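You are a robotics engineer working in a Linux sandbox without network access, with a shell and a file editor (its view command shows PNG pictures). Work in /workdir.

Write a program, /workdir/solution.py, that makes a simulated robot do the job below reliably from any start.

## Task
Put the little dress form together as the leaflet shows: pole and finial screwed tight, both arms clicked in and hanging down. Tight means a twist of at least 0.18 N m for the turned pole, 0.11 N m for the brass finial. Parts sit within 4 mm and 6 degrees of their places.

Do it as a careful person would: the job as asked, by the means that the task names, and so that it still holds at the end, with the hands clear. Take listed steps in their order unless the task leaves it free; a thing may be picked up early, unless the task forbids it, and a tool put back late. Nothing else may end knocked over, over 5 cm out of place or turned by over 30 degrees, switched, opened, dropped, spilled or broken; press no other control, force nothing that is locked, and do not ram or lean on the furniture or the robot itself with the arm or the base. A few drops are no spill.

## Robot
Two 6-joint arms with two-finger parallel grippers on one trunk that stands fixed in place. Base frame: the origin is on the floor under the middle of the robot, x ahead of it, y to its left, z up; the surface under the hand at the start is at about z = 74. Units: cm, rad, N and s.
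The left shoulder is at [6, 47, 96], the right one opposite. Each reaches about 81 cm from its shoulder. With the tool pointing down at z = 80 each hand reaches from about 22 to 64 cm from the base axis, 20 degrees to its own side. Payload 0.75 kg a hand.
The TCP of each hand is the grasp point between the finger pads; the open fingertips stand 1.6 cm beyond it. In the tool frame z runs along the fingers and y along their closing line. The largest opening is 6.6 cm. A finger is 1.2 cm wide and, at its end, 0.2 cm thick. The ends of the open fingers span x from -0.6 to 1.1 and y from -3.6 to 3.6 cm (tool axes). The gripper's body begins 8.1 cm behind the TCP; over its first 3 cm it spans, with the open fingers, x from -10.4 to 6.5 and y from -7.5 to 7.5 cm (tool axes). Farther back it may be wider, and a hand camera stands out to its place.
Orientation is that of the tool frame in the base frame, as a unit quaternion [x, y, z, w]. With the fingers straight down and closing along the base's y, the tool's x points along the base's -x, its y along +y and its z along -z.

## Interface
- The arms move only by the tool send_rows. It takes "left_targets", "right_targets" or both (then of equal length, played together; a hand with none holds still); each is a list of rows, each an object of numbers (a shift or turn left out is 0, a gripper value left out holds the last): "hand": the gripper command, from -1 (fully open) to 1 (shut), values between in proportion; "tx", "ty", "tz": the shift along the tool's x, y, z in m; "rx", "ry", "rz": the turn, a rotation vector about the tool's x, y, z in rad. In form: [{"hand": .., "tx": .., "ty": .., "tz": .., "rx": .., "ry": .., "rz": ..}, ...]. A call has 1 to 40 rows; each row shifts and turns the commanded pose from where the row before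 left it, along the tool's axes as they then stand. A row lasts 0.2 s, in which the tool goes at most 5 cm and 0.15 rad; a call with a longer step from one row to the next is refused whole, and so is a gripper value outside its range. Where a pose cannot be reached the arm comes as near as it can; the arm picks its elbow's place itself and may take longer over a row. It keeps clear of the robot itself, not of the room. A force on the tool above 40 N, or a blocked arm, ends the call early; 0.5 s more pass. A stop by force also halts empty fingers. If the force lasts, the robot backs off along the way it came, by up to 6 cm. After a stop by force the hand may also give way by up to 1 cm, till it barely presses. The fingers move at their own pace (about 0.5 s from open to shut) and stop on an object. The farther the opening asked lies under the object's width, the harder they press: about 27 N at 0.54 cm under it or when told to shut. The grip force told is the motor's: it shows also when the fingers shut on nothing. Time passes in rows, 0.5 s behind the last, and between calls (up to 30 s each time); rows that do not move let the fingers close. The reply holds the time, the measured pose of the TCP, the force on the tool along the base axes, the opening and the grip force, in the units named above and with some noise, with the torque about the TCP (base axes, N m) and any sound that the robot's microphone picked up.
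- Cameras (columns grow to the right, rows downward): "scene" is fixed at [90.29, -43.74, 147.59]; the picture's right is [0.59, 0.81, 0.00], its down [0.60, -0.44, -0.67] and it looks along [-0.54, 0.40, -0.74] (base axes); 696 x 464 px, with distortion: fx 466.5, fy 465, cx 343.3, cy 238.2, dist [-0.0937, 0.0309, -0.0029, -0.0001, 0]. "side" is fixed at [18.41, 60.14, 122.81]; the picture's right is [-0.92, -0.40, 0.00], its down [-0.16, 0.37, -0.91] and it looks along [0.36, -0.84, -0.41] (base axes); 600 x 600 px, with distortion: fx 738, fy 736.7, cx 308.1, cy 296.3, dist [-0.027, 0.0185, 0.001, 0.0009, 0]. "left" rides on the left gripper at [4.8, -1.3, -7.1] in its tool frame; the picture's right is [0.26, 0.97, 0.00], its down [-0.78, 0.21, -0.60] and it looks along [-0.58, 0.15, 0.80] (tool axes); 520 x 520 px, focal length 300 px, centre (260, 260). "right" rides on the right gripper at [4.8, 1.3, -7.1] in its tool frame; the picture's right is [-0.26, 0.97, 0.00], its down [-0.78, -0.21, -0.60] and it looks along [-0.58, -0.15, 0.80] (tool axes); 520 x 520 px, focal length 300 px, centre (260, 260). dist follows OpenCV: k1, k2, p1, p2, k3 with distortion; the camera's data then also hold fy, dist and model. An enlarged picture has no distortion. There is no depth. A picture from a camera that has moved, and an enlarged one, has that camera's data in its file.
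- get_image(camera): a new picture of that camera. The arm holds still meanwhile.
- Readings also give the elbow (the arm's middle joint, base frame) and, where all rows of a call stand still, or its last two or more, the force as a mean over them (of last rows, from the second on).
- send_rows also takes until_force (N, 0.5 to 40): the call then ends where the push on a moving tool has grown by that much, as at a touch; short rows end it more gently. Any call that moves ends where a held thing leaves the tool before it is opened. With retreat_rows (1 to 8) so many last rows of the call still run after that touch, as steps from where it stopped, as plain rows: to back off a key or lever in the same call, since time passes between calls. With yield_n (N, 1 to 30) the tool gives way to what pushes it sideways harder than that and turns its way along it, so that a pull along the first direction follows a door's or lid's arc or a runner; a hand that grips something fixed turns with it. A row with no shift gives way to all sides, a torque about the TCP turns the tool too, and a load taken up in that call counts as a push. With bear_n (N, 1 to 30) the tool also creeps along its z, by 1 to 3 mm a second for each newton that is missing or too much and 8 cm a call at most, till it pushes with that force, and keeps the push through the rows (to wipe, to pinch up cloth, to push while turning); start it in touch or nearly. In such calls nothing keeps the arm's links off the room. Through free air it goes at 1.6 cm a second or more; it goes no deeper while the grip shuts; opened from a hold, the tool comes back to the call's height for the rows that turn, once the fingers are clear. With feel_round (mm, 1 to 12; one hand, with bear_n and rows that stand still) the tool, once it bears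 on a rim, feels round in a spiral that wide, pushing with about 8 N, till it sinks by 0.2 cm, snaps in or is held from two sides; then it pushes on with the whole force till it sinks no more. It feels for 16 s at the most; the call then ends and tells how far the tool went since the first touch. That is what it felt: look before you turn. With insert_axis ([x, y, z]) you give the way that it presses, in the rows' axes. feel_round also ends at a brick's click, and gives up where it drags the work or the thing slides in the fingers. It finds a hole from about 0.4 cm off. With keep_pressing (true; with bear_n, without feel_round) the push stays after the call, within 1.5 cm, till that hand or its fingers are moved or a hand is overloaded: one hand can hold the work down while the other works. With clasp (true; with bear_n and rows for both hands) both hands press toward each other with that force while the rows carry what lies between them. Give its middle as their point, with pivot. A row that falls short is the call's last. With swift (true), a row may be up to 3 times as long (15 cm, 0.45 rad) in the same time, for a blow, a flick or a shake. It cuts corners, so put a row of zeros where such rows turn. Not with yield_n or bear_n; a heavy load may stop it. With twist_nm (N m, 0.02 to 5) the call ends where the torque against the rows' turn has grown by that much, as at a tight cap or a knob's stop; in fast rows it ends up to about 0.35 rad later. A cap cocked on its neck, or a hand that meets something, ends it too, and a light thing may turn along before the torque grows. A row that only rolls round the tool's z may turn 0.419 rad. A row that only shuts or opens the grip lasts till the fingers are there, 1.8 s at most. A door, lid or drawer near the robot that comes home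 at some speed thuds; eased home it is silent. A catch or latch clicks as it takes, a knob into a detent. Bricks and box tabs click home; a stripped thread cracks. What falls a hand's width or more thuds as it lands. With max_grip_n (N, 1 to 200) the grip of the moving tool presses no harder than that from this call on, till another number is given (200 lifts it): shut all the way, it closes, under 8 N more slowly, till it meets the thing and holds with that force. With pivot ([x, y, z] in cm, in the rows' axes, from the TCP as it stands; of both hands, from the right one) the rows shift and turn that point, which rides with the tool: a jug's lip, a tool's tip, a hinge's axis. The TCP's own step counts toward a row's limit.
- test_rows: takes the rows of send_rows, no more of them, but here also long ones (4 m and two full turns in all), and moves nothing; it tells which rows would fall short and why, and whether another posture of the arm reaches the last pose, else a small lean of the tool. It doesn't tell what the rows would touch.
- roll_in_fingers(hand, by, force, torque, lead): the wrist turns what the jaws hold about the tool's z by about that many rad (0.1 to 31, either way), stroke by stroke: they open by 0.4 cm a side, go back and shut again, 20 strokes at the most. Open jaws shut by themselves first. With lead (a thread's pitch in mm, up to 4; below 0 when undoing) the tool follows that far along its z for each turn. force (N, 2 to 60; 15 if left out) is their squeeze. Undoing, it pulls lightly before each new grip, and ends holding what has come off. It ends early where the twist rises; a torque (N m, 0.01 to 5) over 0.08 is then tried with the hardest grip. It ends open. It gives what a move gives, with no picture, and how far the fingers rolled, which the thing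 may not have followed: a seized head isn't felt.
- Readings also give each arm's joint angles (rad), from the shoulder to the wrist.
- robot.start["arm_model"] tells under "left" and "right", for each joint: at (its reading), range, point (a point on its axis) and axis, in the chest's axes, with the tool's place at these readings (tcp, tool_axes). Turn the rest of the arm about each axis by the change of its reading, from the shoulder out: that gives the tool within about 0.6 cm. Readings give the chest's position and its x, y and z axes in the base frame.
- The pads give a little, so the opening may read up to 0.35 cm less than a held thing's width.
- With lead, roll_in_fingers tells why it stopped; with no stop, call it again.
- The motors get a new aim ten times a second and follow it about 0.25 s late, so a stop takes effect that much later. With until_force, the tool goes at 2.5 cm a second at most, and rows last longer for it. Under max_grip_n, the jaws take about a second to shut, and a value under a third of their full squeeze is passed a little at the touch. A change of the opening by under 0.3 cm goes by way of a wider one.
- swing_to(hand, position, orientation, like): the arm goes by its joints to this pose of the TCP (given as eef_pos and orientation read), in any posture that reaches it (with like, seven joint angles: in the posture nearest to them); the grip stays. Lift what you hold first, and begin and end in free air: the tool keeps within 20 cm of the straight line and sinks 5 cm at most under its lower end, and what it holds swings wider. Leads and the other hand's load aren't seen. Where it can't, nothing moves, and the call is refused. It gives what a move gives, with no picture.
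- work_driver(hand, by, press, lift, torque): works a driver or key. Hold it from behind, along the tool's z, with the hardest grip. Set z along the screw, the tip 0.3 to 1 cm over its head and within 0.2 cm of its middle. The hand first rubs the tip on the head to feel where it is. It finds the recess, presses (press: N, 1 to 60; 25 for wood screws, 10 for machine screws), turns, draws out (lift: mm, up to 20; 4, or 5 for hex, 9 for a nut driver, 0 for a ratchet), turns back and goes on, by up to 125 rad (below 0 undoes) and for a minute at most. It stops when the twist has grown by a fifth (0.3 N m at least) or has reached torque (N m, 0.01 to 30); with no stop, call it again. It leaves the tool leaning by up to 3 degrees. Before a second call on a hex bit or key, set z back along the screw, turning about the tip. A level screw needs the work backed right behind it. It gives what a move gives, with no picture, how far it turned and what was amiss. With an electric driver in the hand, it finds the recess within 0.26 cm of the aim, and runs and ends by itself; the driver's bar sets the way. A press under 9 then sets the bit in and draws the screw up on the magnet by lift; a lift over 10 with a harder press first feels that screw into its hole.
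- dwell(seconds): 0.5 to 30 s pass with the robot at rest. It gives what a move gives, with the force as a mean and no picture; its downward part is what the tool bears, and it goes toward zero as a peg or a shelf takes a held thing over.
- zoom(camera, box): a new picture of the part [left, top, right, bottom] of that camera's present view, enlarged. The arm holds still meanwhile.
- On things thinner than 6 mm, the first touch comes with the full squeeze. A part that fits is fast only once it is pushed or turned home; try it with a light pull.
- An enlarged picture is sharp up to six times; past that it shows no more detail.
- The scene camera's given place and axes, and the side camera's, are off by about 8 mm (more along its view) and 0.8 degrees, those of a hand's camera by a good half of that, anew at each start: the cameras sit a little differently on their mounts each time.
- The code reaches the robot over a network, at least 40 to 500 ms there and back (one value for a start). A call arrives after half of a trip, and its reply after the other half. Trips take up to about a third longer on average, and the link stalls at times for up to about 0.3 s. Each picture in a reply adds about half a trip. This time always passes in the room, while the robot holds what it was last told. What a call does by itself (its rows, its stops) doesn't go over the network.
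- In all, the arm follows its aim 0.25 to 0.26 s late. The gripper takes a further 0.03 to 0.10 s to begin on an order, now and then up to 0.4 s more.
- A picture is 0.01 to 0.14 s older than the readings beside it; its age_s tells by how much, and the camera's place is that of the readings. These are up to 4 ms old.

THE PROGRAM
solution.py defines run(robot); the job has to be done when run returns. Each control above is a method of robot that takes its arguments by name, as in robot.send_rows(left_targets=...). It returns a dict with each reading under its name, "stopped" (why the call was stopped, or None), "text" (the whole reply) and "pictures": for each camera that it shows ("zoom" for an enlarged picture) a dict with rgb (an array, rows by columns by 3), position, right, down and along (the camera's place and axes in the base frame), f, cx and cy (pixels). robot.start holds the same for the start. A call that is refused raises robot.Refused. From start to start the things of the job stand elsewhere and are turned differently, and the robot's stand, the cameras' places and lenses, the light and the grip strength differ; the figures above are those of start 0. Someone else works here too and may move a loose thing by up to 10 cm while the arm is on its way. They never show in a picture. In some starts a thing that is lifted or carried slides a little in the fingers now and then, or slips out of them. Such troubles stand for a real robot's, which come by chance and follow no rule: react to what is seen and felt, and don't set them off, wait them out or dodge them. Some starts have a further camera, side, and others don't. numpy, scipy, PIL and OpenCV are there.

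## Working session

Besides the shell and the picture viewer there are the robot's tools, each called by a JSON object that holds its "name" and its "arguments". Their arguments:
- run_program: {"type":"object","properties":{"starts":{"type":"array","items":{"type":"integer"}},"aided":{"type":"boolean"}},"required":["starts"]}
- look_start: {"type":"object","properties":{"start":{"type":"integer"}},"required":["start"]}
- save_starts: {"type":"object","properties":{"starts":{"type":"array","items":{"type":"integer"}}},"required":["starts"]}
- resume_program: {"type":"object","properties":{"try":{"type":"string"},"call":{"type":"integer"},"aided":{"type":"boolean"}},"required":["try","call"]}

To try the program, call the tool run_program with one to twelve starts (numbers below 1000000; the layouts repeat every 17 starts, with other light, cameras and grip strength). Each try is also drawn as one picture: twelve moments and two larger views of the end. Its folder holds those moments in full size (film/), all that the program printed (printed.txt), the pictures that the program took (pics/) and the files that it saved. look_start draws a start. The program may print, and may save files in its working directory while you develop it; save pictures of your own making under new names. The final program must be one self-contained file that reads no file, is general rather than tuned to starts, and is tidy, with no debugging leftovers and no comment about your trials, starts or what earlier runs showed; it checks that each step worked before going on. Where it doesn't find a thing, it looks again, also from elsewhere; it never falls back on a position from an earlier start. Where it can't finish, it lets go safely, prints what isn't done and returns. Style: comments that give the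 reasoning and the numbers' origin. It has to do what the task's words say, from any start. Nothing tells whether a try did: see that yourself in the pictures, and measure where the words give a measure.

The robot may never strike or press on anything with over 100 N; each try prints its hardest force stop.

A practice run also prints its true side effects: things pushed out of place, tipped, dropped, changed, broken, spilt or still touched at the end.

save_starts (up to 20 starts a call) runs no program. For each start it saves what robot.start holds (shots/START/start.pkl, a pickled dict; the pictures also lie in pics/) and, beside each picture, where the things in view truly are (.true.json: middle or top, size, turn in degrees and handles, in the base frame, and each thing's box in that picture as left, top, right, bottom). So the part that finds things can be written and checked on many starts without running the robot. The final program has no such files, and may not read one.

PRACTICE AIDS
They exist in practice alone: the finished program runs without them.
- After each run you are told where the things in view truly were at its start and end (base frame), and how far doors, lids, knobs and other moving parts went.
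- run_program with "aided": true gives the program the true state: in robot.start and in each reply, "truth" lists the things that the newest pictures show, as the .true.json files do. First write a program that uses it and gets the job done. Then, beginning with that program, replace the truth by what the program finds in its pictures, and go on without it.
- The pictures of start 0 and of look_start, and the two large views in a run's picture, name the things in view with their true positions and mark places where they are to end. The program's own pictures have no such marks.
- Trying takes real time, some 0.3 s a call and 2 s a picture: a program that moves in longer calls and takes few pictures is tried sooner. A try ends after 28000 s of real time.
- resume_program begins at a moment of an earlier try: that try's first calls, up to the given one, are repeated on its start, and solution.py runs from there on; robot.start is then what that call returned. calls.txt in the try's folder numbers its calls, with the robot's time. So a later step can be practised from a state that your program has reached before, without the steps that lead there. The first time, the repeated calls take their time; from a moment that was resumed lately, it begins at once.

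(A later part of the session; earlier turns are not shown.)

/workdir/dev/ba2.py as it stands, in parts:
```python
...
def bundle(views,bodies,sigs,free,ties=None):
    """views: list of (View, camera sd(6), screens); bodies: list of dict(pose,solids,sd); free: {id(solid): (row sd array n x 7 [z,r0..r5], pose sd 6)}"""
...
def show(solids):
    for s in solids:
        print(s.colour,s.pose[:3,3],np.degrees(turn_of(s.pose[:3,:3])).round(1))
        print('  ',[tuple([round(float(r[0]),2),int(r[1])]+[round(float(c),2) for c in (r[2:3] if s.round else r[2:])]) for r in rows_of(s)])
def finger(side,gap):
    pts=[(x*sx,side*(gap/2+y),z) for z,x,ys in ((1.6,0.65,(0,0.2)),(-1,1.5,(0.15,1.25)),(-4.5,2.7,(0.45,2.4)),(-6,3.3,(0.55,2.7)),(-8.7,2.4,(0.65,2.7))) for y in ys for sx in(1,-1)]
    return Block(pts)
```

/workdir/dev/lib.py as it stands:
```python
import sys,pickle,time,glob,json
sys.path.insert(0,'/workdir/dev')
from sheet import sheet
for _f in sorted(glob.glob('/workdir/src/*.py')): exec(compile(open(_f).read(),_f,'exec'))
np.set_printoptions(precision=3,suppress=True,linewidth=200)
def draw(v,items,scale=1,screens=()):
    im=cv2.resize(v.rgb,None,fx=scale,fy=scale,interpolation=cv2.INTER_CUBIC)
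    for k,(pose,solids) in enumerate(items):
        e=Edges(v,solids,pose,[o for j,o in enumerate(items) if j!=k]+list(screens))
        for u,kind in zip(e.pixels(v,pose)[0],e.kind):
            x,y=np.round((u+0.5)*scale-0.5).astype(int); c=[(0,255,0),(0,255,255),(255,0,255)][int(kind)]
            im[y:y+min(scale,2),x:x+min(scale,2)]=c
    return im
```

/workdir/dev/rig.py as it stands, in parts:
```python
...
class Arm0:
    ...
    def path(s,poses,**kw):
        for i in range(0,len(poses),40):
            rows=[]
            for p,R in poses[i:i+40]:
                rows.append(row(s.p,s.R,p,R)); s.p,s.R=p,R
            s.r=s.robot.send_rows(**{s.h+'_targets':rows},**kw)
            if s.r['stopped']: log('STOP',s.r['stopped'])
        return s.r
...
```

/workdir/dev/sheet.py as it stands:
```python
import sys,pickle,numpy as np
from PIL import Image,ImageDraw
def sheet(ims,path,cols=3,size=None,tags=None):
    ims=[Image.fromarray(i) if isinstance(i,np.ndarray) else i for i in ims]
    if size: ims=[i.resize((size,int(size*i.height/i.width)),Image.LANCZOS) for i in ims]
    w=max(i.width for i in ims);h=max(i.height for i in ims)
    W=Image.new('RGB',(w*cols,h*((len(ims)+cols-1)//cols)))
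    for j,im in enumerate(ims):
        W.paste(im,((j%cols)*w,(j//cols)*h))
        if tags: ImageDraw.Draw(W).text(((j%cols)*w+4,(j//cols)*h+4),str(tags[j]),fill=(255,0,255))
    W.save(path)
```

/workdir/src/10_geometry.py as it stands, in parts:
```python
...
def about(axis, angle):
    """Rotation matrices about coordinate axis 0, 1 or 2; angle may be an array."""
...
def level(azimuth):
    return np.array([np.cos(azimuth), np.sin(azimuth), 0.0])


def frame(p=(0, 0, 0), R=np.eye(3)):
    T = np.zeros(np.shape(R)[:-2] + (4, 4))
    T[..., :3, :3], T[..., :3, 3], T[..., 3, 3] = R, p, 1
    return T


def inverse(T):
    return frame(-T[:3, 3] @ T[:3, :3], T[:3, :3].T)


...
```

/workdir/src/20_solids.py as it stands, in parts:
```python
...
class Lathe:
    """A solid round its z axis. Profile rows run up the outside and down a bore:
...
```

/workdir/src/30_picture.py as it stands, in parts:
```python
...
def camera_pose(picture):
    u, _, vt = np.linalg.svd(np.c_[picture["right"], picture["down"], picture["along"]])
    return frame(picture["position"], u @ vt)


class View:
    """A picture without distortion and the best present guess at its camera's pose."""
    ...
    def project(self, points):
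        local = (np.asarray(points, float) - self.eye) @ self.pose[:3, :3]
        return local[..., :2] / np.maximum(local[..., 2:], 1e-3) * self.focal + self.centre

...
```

View /tmp/m0.png

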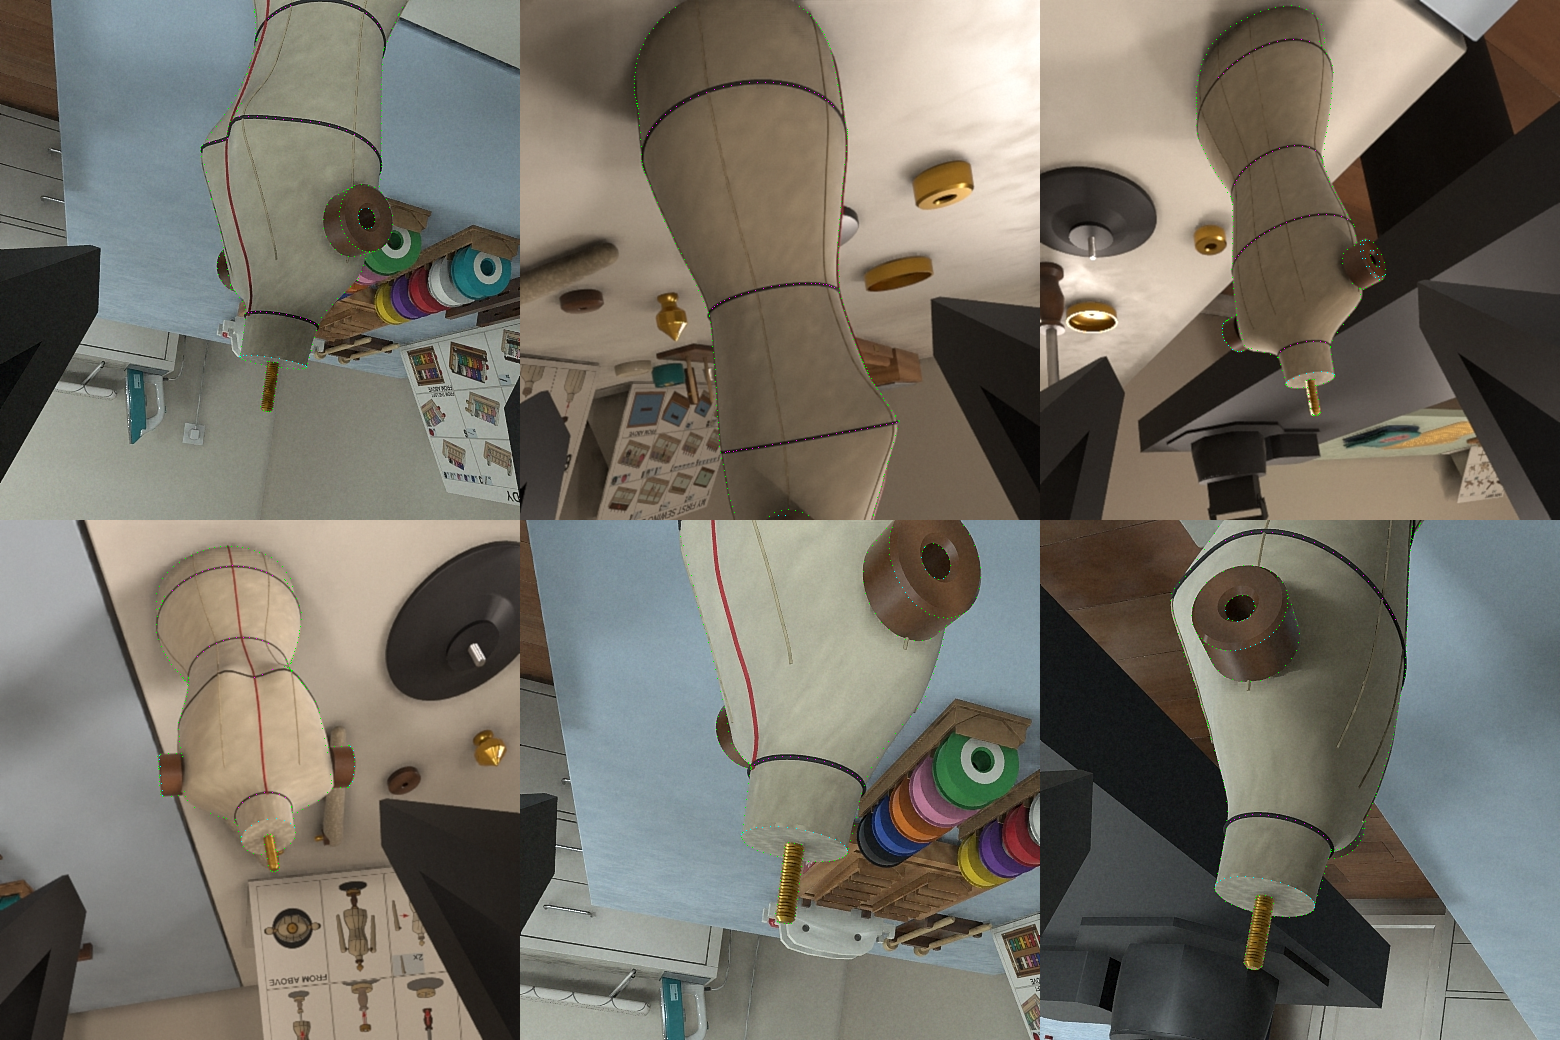

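```bash
cd /workdir/dev && python3 - <<'E'
s=open('/workdir/src/25_shapes.py').read()
i=s.index('TORSO =');j=s.index('ARM =')
new='''SOCKET = np.array([5.0, 0.1, 15.48])  # mouth of the hole in the shoulder on the torso's +x side
TORSO = [Lathe("linen", [(0, 0, 0), (0, 0, 3.83, 0.08, 0.58, 0, 0.07), (1.2, 0, 3.95, 0.1, 0.6, 0, 0.07),
                         (2.56, 2, 4.03, 0.12, 0.61, 0.01, 0.07), (4.2, 0, 3.62, 0.13, 0.58, 0, 0.06),
                         (6.0, 0, 3.03, 0.08, 0.48, 0, 0.06), (7.72, 2, 2.59, 0, 0.35, 0, 0.04),
                         (9.4, 0, 2.77, -0.06, 0.37, 0, 0.04), (11, 0, 3.07, -0.17, 0.42, -0.05, 0, 0.22),
                         (12.46, 2, 3.31, -0.2, 0.53, -0.07, 0.03, 0.75), (14, 0, 3.25, -0.24, 0.61, 0, 0, 0.09),
                         (15.6, 0, 2.92, 0.03, 0.88, 0.09, 0.11), (16.8, 0, 2.5, 0.25, 1.01, 0.13, 0.26),
                         (17.6, 0, 1.87, 0.15, 0.55, 0.08, 0.08), (18.38, 2, 1.4, 0.1, 0.01),
                         (20, 1, 1.31, 0, 0.01), (20, 0, 0)]),
         Lathe("brass", [(20, 0, 0), (20, 1, 0.235), (21.81, 0, 0.235), (21.9, 0, 0.16), (21.9, 0, 0)])]
TORSO += [Lathe("wood", [(3.6, 0, 0.31), (3.92, 0, 1.045), (4.92, 1, 1.05), (5, 0, 0.97), (5, 0, 0.44),
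                         (4.87, 1, 0.31), (3.6, 0, 0.31)], frame(SOCKET * [0, 1, 1], about(1, s * np.pi / 2)))
          for s in (1, -1)]
'''
open('/workdir/src/25_shapes.py','w').write(s[:i]+new+s[j:])
E
cat > t_arm.py <<'E'
from ba2 import *
D=pickle.load(open('/tmp/D.pkl','rb'))
ims=[d['pic']['rgb'] for d in D if d['tag'].startswith('arm')]
sheet([d['pic']['rgb'] for d in D if d['tag']=='armz'],'/tmp/m0.png',cols=3,size=520)
for d in D:
    if d['tag']=='armz': print([t for t in d['truth'] if t['name']=='padded arm']);break
E
python3 t_arm.py
```

```text
[{'name': 'padded arm', 'centre': [56.1, -10.5, 74.9], 'size': [2.0, 15.5, 3.6], 'yaw': 17.0, 'tilt': 90, 'foot_top_z': [73.7, 76.1]}, {'name': 'padded arm', 'centre': [54.2, -2.0, 74.9], 'size': [2.0, 15.5, 3.6], 'yaw': -176.0, 'tilt': 90, 'foot_top_z': [73.7, 76.1]}]
```

View /tmp/m0.png

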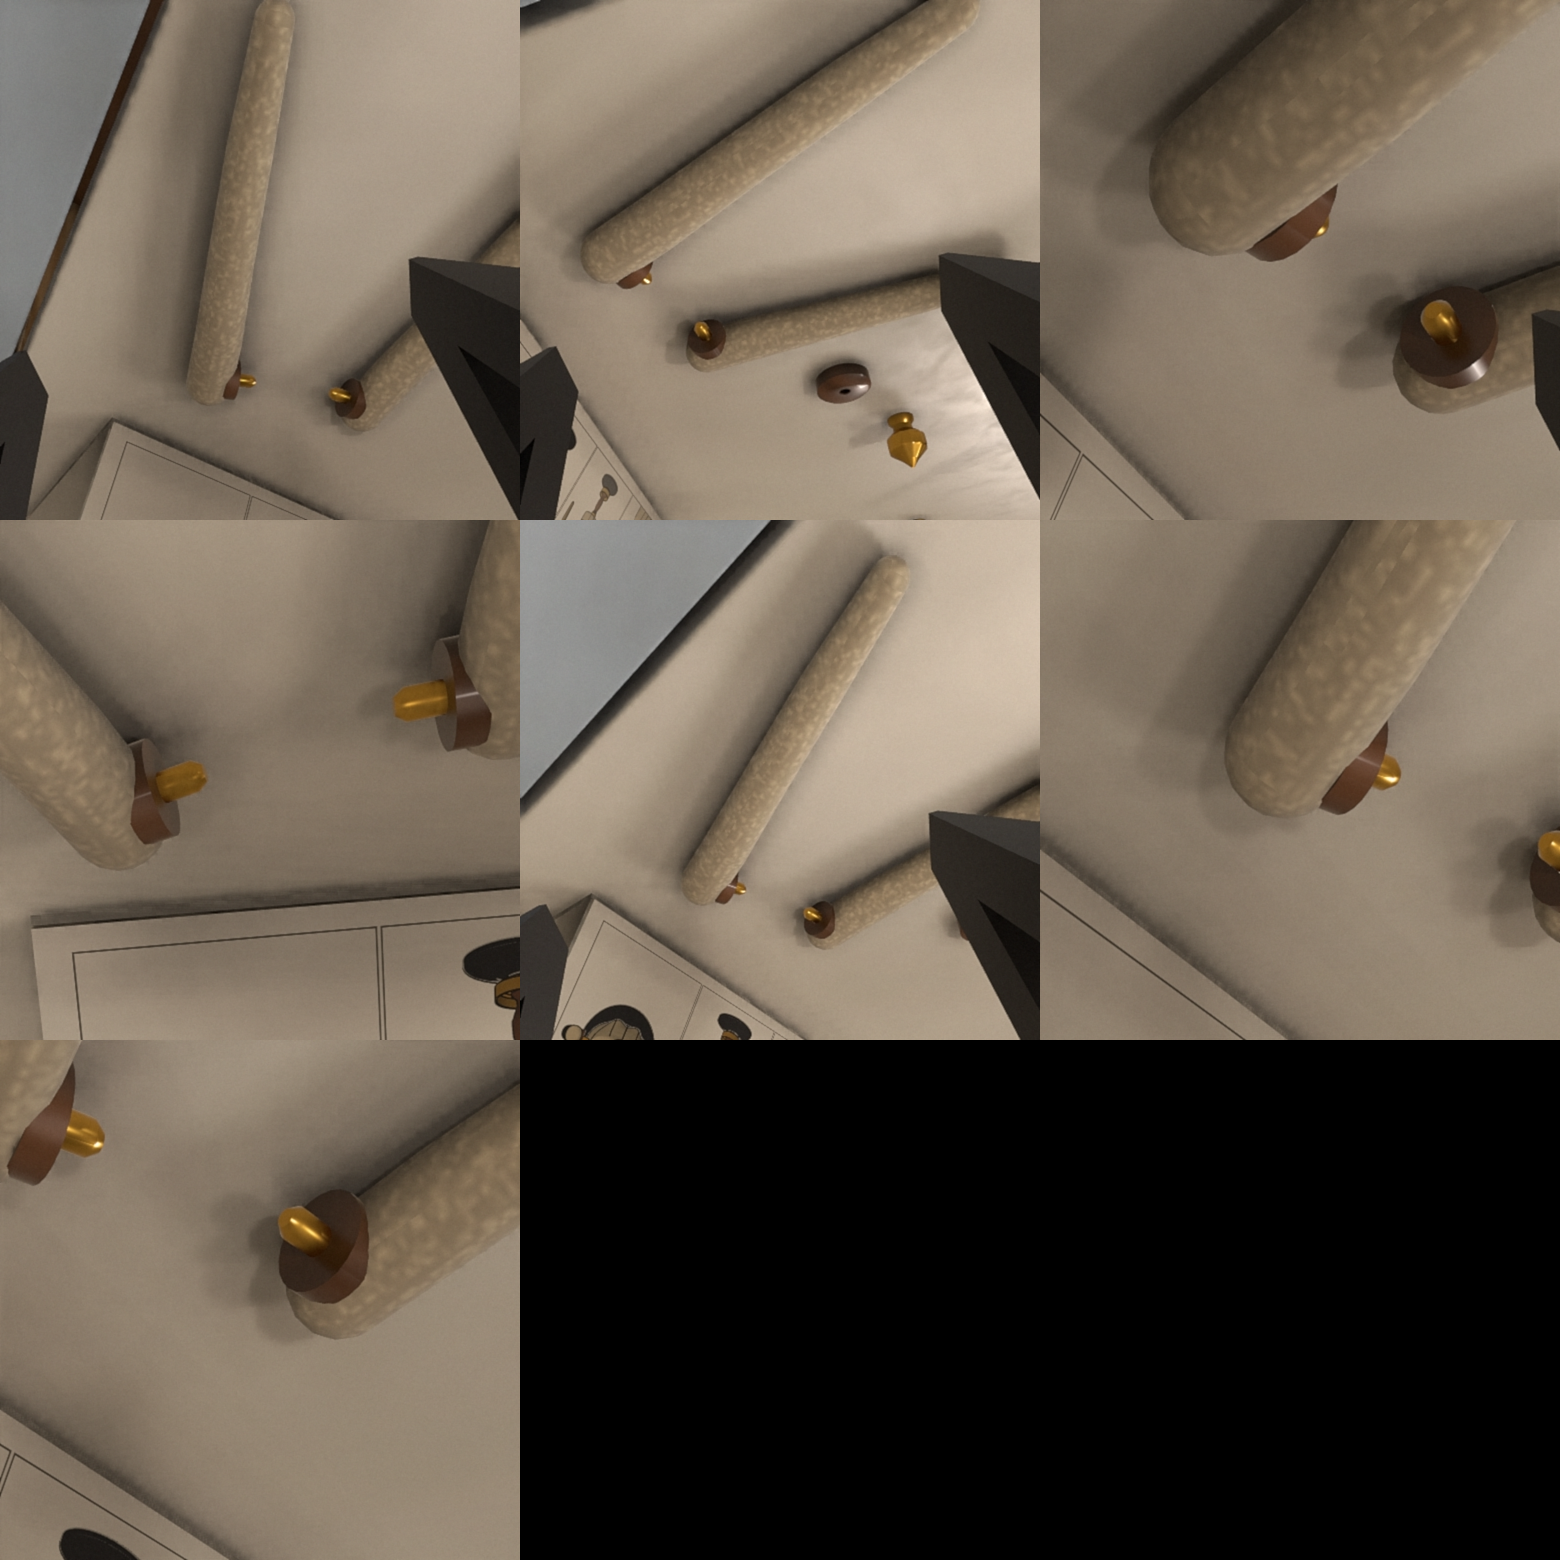

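```bash
cd /workdir/dev && cat > /tmp/t1.py <<'E'
import sys;sys.path.insert(0,'/workdir/dev')
from ba2 import *
D=pickle.load(open('/tmp/D.pkl','rb'))
views=[]
for d in D:
    if d['tag']!='armz': continue
    v=View(d['pic']);v.pose=d['pose'];views.append(v)
def tri(n,obs):
    A=np.zeros((3,3));b=np.zeros(3);O=[]
    for u in obs:
        i=u[0]//520+3*(u[1]//520);u=np.array(u)%520;O.append((i,u))
        r=views[i].ray(u);M=np.eye(3)-np.outer(r,r);A+=M;b+=M@views[i].eye
    X=np.linalg.solve(A,b);print(n,X,[(views[i].project(X)-u).round(0) for i,u in O]);return X
tri('tip1',[(255,382),(650,282),(206,774),(745,889),(1396,773),(100,1140)])
tri('tip2',[(332,393),(700,328),(1434,315),(394,704),(807,913),(288,1220)])
tri('base1',[(238,381),(163,787)])
tri('base2',[(348,398),(706,337),(1446,336),(445,697),(820,918),(317,1245)])
tri('sh1',[(207,384),(609,256),(1220,185),(703,884),(1275,765)])
tri('sh2',[(358,412),(708,352),(1438,368),(826,933),(333,1293)])
tri('hand1',[(275,18),(958,8),(890,575)])
E
python3 /tmp/t1.py
```

```text
tip1 [61.724 -6.934 75.009] [array([-1., -2.]), array([ 0., -1.]), array([-0.,  1.]), array([-1., -0.]), array([-2.,  6.]), array([5., 2.])]
tip2 [60.692 -3.336 75.081] [array([-1., -1.]), array([ 0., -1.]), array([-2., -1.]), array([4., 8.]), array([-0., -2.]), array([4., 2.])]
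base1 [61.921 -7.729 75.109] [array([-1., -2.]), array([4., 4.])]
base2 [60.653 -2.418 75.041] [array([-1., -1.]), array([1., 1.]), array([-2., -2.]), array([3., 4.]), array([-2., -0.]), array([ 7., -1.])]
sh1 [62.7   -8.893 75.196] [array([-0., -1.]), array([-1.,  3.]), array([-3.,  2.]), array([-2., -0.]), array([ 7., -5.])]
sh2 [60.988 -1.528 75.312] [array([ 1., -0.]), array([-2.,  2.]), array([2., 2.]), array([-2., -1.]), array([ 6., -4.])]
hand1 [ 49.583 -13.673  74.482] [array([0., 0.]), array([ 0., -1.]), array([0., 0.])]
```

```bash
cd /workdir/dev && cat > t_arm.py <<'E'
from ba2 import *
D=pickle.load(open('/tmp/D.pkl','rb'))
views=[]
for d in D:
    if not d['tag'].startswith('arm'): continue
    v=View(d['pic']);v.pose=d['pose'];h=d['cam']
    tool=v.pose@inverse(inverse(frame(d['r'][h+'_eef_pos'],Rotation.from_quat(d['r'][h+'_orientation']).as_matrix()))@camera_pose(d['pic']))
    views.append((v,[.03]*3+[.002]*3,[(tool,[finger(1,5.8),finger(-1,5.8)])]))
ARM = [Lathe("linen", [(-14.4, 0, 0), (-14.35, 0, 0.3), (-14.1, 0, 0.58), (-13.65, 0, 0.75), (-10,0,.82),(-7, 0, 0.87),(-3.5,0,.93), (0, 0, 1.0), (0.45, 0, 0.9), (0.8, 0, 0.6), (0.97, 0, 0.25), (1.0, 0, 0)], frame((-1.3, 0, 0.1), about(1, 0.055))),
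       Lathe("wood", [(-0.6, 0, 0), (-0.6, 0, 0.9), (0, 1, 0.9), (0, 0, 0)], frame((0, 0, 0), about(1, np.pi / 2))),
       Lathe("brass", [(0, 0, 0), (0, 1, 0.28), (0.7, 0, 0.28), (0.92, 0, 0.16), (0.97, 0, 0)], frame((0, 0, 0), about(1, np.pi / 2)))]
def pose(p,zdir,xdir):
    z=level(zdir*DEG);x=level(xdir*DEG);return frame(p,np.c_[x,np.cross(z,x),z])
bs=[dict(pose=pose([61.98,-7.75,75.02],17,107),solids=ARM,sd=[.2,.2,.1,.05,.05,.05]),dict(pose=pose([60.65,-2.38,75.02],4,-86),solids=ARM,sd=[.2,.2,.1,.05,.05,.05])]
def lat(s,z=.2,r=.1):
    a=np.zeros((len(s.z),7));a[:,0]=z;a[:,1]=r*(s.radius[:,0]>0);return a
free={id(ARM[0]):(lat(ARM[0],.05),[.2,0,.4,0,.03,0]),id(ARM[1]):(lat(ARM[1],0),np.zeros(6)),id(ARM[2]):(lat(ARM[2],.1),np.zeros(6))}
free[id(ARM[0])][0][:4,0]=.3;free[id(ARM[2])][0][:2,0]=0
if len(sys.argv)>1: bundle(views,bs,(6,6,5,5,4,4,3,3,3,2,2,2,2,1.5,1.5,1.5,1,1,1,1),free)
show(ARM)
for b in bs: print(b['pose'])
sheet([draw(views[i][0],[(b['pose'],ARM) for b in bs],1,views[i][2]) for i in (1,3,5,7,9,13)],'/tmp/m0.png',cols=3,size=520)
E
python3 t_arm.py 1
```

```text
rms 0.6066883147756347 0.674915103831784
linen [-1.115  0.     0.426] [ 0.   4.1 -0. ]
   [(-14.35, 0, 0.0), (-14.64, 0, 0.1), (-14.38, 0, 0.51), (-13.58, 0, 0.64), (-10.01, 0, 0.82), (-7.0, 0, 0.88), (-3.49, 0, 1.0), (-0.02, 0, 1.09), (0.48, 0, 0.94), (0.8, 0, 0.67), (0.97, 0, 0.29), (1.0, 0, 0.0)]
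wood [-0. -0. -0.] [ 0. 90. -0.]
   [(-0.6, 0, 0.0), (-0.6, 0, 0.95), (0.0, 1, 0.95), (0.0, 0, 0.0)]
brass [0. 0. 0.] [-0. 90.  0.]
   [(0.0, 0, 0.0), (0.0, 1, 0.3), (0.7, 0, 0.05), (0.9, 0, 0.16), (0.99, 0, 0.0)]
[[-0.292 -0.019  0.956 61.993]
 [ 0.956 -0.017  0.291 -7.809]
 [ 0.01   1.     0.023 74.993]
 [ 0.     0.     0.     1.   ]]
[[ 0.071  0.022  0.997 60.627]
 [-0.997  0.002  0.071 -2.484]
 [-0.001 -1.     0.022 74.996]
 [ 0.     0.     0.     1.   ]]
```

View /tmp/m0.png

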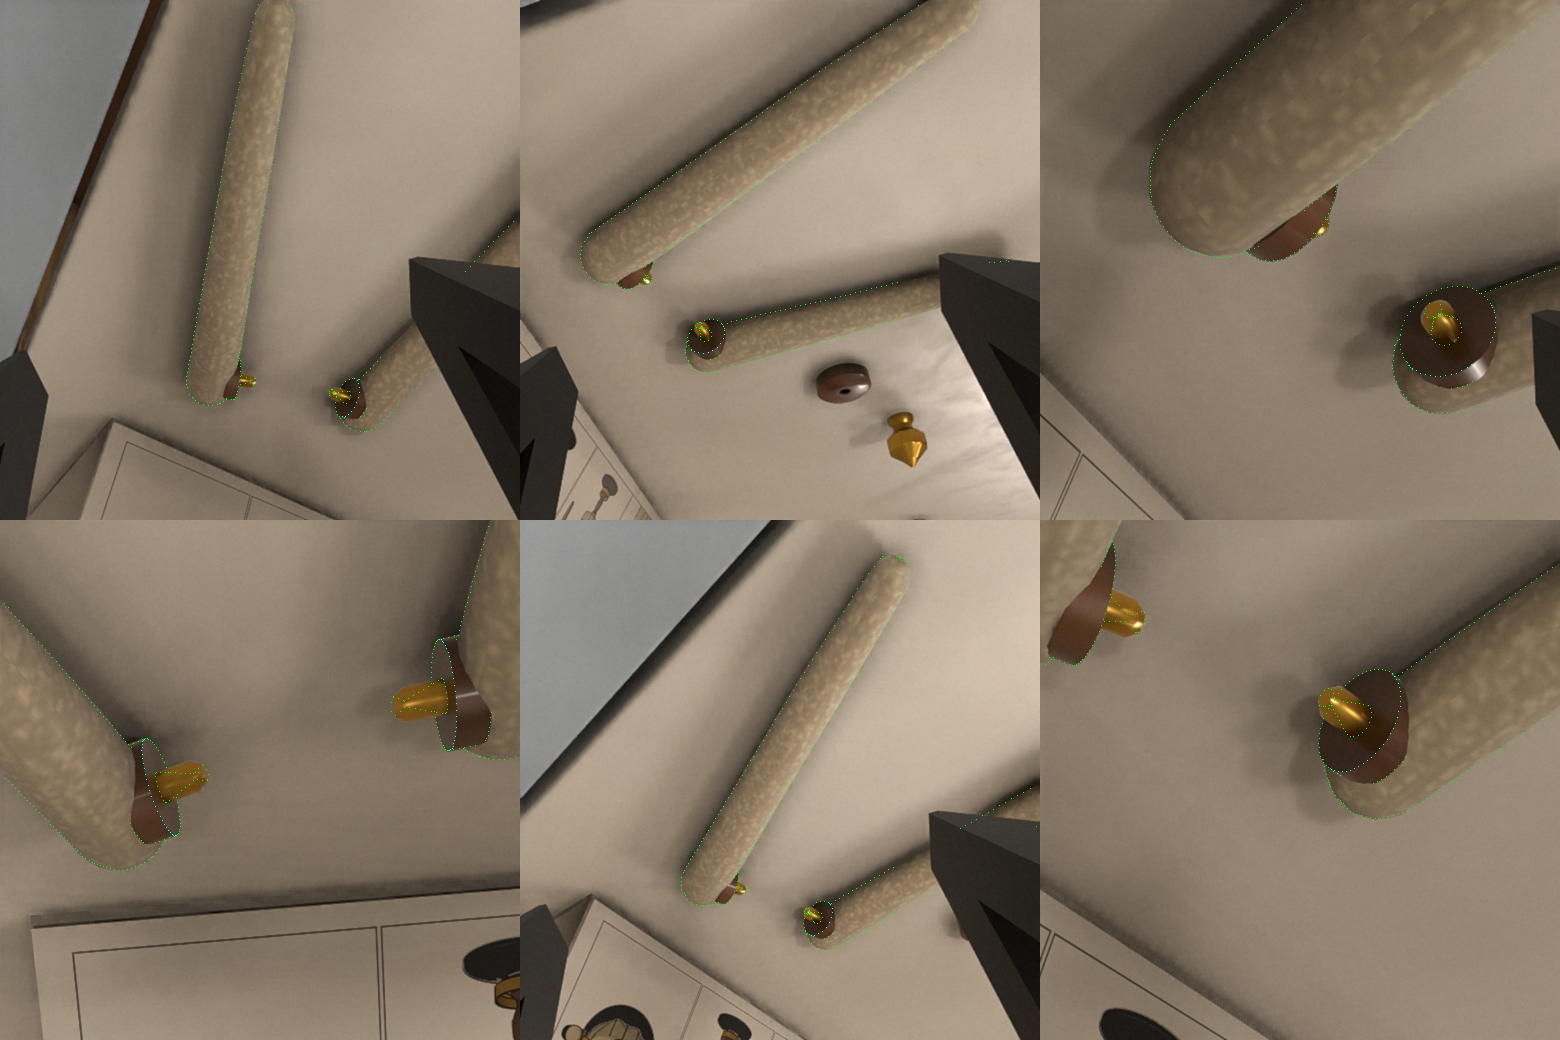

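```bash
cd /workdir/dev && python3 - <<'E'
s=open('t_arm.py').read()
i=s.index('ARM = [');j=s.index('def pose')
s=s[:i]+'''ARM = [Lathe("linen", [(-14.55, 0, 0), (-14.53, 0, 0.2,0,.01), (-14.3, 0, 0.5,0,.02), (-13.85, 0, 0.64,0,.03), (-10,0,.78,0,.04),(-7, 0, 0.86,0,.04),(-3.5,0,.96,0,.05), (0, 0, 1.04,0,.05), (0.48, 0, 0.92,0,.04), (0.8, 0, 0.65,0,.03), (0.97, 0, 0.29,0,.01), (1.0, 0, 0)], frame((-1.12, 0, 0.42), about(1, 0.071))),
       Lathe("wood", [(-0.6, 0, 0), (-0.6, 0, 0.95), (0, 1, 0.95), (0, 0, 0)], frame((0, 0, 0), about(1, np.pi / 2))),
       Lathe("brass", [(0, 0, 0), (0, 1, 0.3), (0.74, 0, 0.3), (1.0, 0, 0.16), (1.0, 0, 0)], frame((0, 0, 0), about(1, np.pi / 2)))]
'''+s[j:]
s=s.replace("free[id(ARM[0])][0][:4,0]=.3;","free[id(ARM[0])][0][:4,0]=.05;free[id(ARM[0])][0][1:-1,3]=.05;").replace("lat(ARM[2],.1)","lat(ARM[2],.01,.005)").replace("(6,6,5,5,4,4,3,3,3,","(3,3,").replace("[61.98,-7.75,75.02]","[61.99,-7.81,75.]").replace("[60.65,-2.38,75.02]","[60.63,-2.48,75.]")
open('t_arm.py','w').write(s)
E
python3 t_arm.py 1
```

```text
rms 0.5870089765861298 0.7227157529687247
linen [-1.113 -0.     0.402] [-0.   4.3  0. ]
   [(-14.55, 0, 0.0, 0.0, 0.0, 0.0, 0.0, 0.0), (-14.61, 0, 0.09, 0.0, 0.05, 0.0, 0.0, 0.0), (-14.31, 0, 0.48, 0.0, 0.04, 0.0, 0.0, 0.0), (-13.84, 0, 0.63, 0.0, -0.01, 0.0, 0.0, 0.0), (-10.01, 0, 0.8, 0.0, 0.04, 0.0, 0.0, 0.0), (-7.0, 0, 0.84, 0.0, 0.06, 0.0, 0.0, 0.0), (-3.49, 0, 0.98, 0.0, 0.03, 0.0, 0.0, 0.0), (0.0, 0, 1.08, 0.0, 0.02, 0.0, 0.0, 0.0), (0.51, 0, 0.95, 0.0, 0.02, 0.0, 0.0, 0.0), (0.82, 0, 0.69, 0.0, 0.02, 0.0, 0.0, 0.0), (1.0, 0, 0.31, 0.0, -0.04, 0.0, 0.0, 0.0), (1.0, 0, 0.0, 0.0, 0.0, 0.0, 0.0, 0.0)]
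wood [ 0.  0. -0.] [ 0. 90. -0.]
   [(-0.6, 0, 0.0), (-0.6, 0, 0.95), (0.0, 1, 0.95), (0.0, 0, 0.0)]
brass [-0. -0.  0.] [ 0. 90. -0.]
   [(0.0, 0, 0.0), (0.0, 1, 0.3), (0.73, 0, 0.29), (0.93, 0, 0.15), (0.93, 0, 0.0)]
[[-0.287 -0.022  0.958 62.005]
 [ 0.958 -0.01   0.287 -7.81 ]
 [ 0.003  1.     0.024 74.979]
 [ 0.     0.     0.     1.   ]]
[[ 0.078  0.019  0.997 60.635]
 [-0.997  0.006  0.078 -2.472]
 [-0.005 -1.     0.019 74.989]
 [ 0.     0.     0.     1.   ]]
```

```bash
cd /workdir/dev && python3 - <<'E'
s=open('/workdir/src/25_shapes.py').read()
j=s.index('ARM =')
s=s[:j]+'''ARM = [Lathe("linen", [(-14.55, 0, 0), (-14.52, 0, 0.22), (-14.3, 0, 0.5), (-13.84, 0, 0.63), (-7, 0, 0.87),
                       (0, 0, 1.08), (0.51, 0, 0.95), (0.82, 0, 0.69), (1, 0, 0.3), (1, 0, 0)],
             frame((-1.11, 0, 0.4), about(1, 0.074))),
       Lathe("wood", [(-0.6, 0, 0), (-0.6, 0, 0.95), (0, 1, 0.95), (0, 0, 0)], frame(R=about(1, np.pi / 2))),
       Lathe("brass", [(0, 0, 0), (0, 1, 0.295), (0.74, 0, 0.29), (0.98, 0, 0.15), (0.98, 0, 0)],
             frame(R=about(1, np.pi / 2)))]
'''
open('/workdir/src/25_shapes.py','w').write(s)
import json,glob,collections,numpy as np
A=collections.defaultdict(list)
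for n in range(17):
    seen=set()
    for f in glob.glob(f'/workdir/shots/{n}/**/*.true.json',recursive=True):
        j=json.load(open(f))
        L=j if isinstance(j,list) else j.get('things',j)
        for t in L:
            c=t.get('centre') or t.get('top') or t.get('middle')
            k=(t['name'],tuple(c))
            if k in seen: continue
            seen.add(k);A[t['name']].append(list(c)+list(t['size'])+[n])
for k,v in A.items():
    v=np.array(v);print(k,len(v),v.min(0)[:6],v.max(0)[:6])
E
```

```text
iron foot 17 [ 34.  -12.1  76.   11.   11.    4. ] [48.5 26.3 76.  11.  11.   4. ]
pin dish 17 [29.8 -3.6 74.7  5.6  5.6  1.4] [59.3 26.5 74.7  5.6  5.6  1.4]
brass collar 17 [ 27.4 -20.1  74.7   3.    3.    1.4] [60.4 18.4 74.7  3.   3.   1.4]
linen torso 17 [ 29.4 -29.6  84.9   9.2   6.9  21.9] [38.1 17.1 85.   9.2  6.9 21.9]
neck cap 17 [ 28.8 -14.5  74.5   3.1   3.1   1. ] [60.4 14.5 74.5  3.1  3.1  1. ]
padded arm 34 [ 43.4 -30.1  74.9   2.   15.5   3.6] [57.2  4.5 74.9  2.  15.5  3.6]
turned pole 17 [ 42.1 -13.8  80.3   2.8   2.8  12.6] [63.6 16.8 80.3  2.8  2.8 12.6]
brass finial 17 [ 30.3 -28.6  75.8   2.5   2.5   3.6] [65.4 18.1 75.8  2.5  2.5  3.6]
full bobbin 55 [50.5 14.7 74.6  2.   2.   1.2] [55.5 50.6 74.6  2.   2.   1.2]
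cotton reel 43 [56.5 14.7 76.2  2.6  2.6  4.4] [61.5 45.3 76.2  2.6  2.6  4.4]
satin ribbon reel 5 [ 52.  -59.2  77.1   5.4   5.4   2.2] [ 52.  -44.2  77.1   5.4   5.4   2.2]
leaflet 1 [68.6  2.1 87.3 42.  19.3 26.5] [68.6  2.1 87.3 42.  19.3 26.5]
```

```bash
cd /workdir/dev && python3 - <<'E'
from lib import *
ims=[]
for n in range(17):
    s=pickle.load(open(f'/workdir/shots/{n}/start.pkl','rb'))
    print(n,s['left_eef_pos'],s['right_eef_pos'],np.round(s['left_orientation'],2),np.round(s['right_orientation'],2),s['chest position'])
    ims.append(s['pictures']['scene']['rgb'])
sheet([cv2.copyMakeBorder(i,0,232,0,0,0) for i in ims[:12]],'/tmp/m0.png',cols=4,size=480)
from PIL import Image
W=np.vstack([np.hstack([cv2.resize(i,(520,347),interpolation=cv2.INTER_AREA) for i in ims[r*3:r*3+3]]) for r in range(4)])
Image.fromarray(W).save('/tmp/m0.png')
E
```

```text
0 [28.83, 2.32, 105.69] [38.6, -27.53, 101.94] [ 0.    1.    0.01 -0.  ] [-0.    1.   -0.   -0.01] [0.01, -0.01, 95.98]
1 [27.86, 7.95, 106.08] [36.33, -20.6, 97.5] [ 0.    1.    0.01 -0.01] [-0.    1.   -0.01 -0.01] [-0.01, 0.01, 96.0]
2 [32.19, 14.76, 105.12] [32.56, -13.55, 99.62] [ 0.    1.    0.01 -0.01] [-0.    1.   -0.01 -0.01] [-0.01, 0.02, 96.0]
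3 [31.42, 16.36, 107.96] [31.37, -16.29, 103.35] [ 0.    1.    0.01 -0.01] [-0.    1.   -0.01 -0.01] [0.0, 0.02, 95.98]
4 [28.54, 4.21, 103.68] [35.88, -26.81, 102.5] [ 0.    1.    0.01 -0.01] [-0.    1.   -0.01 -0.01] [-0.01, -0.0, 96.0]
5 [37.3, 18.83, 100.61] [32.84, -12.97, 102.8] [ 0.    1.    0.01 -0.01] [-0.    1.   -0.01 -0.01] [0.0, -0.0, 96.0]
6 [31.36, 16.42, 105.79] [32.02, -14.88, 103.04] [ 0.    1.    0.01 -0.01] [-0.    1.   -0.01 -0.01] [0.01, -0.01, 96.01]
7 [34.76, 6.12, 103.25] [33.3, -25.22, 103.36] [ 0.    1.    0.01 -0.01] [-0.    1.   -0.   -0.01] [0.0, 0.01, 96.03]
8 [33.25, 12.0, 98.04] [34.98, -22.91, 105.93] [ 0.    1.    0.01 -0.01] [-0.    1.   -0.01 -0.01] [-0.01, -0.0, 95.98]
9 [35.24, 22.5, 105.28] [27.88, -7.43, 107.2] [ 0.    1.    0.01 -0.01] [-0.    1.   -0.01 -0.  ] [-0.0, -0.01, 96.0]
10 [33.01, 12.62, 98.62] [32.86, -12.76, 104.7] [ 0.    1.    0.01 -0.01] [-0.    1.   -0.01 -0.01] [0.01, -0.01, 96.0]
11 [40.25, 41.71, 98.63] [35.07, -0.59, 97.17] [ 0.    1.    0.   -0.01] [-0.    1.   -0.01 -0.01] [0.0, -0.01, 96.01]
12 [31.74, 15.67, 102.09] [28.09, -6.62, 106.38] [ 0.    1.    0.01 -0.01] [-0.    1.   -0.01 -0.  ] [0.01, 0.01, 95.99]
13 [33.87, 10.03, 100.86] [36.17, -20.84, 99.42] [ 0.    1.    0.01 -0.01] [-0.    1.   -0.01 -0.01] [0.01, -0.01, 95.99]
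14 [27.2, 10.01, 107.14] [31.55, -15.93, 107.12] [ 0.    1.    0.01 -0.  ] [-0.    1.   -0.01 -0.01] [0.0, -0.02, 96.0]
15 [34.3, 8.18, 100.46] [40.73, -24.69, 102.5] [ 0.    1.    0.01 -0.01] [-0.    1.   -0.01 -0.01] [-0.0, -0.01, 96.0]
16 [35.56, 22.05, 106.35] [33.44, -11.14, 97.8] [ 0.    1.    0.01 -0.01] [-0.    1.   -0.01 -0.01] [-0.0, -0.0, 96.01]
```

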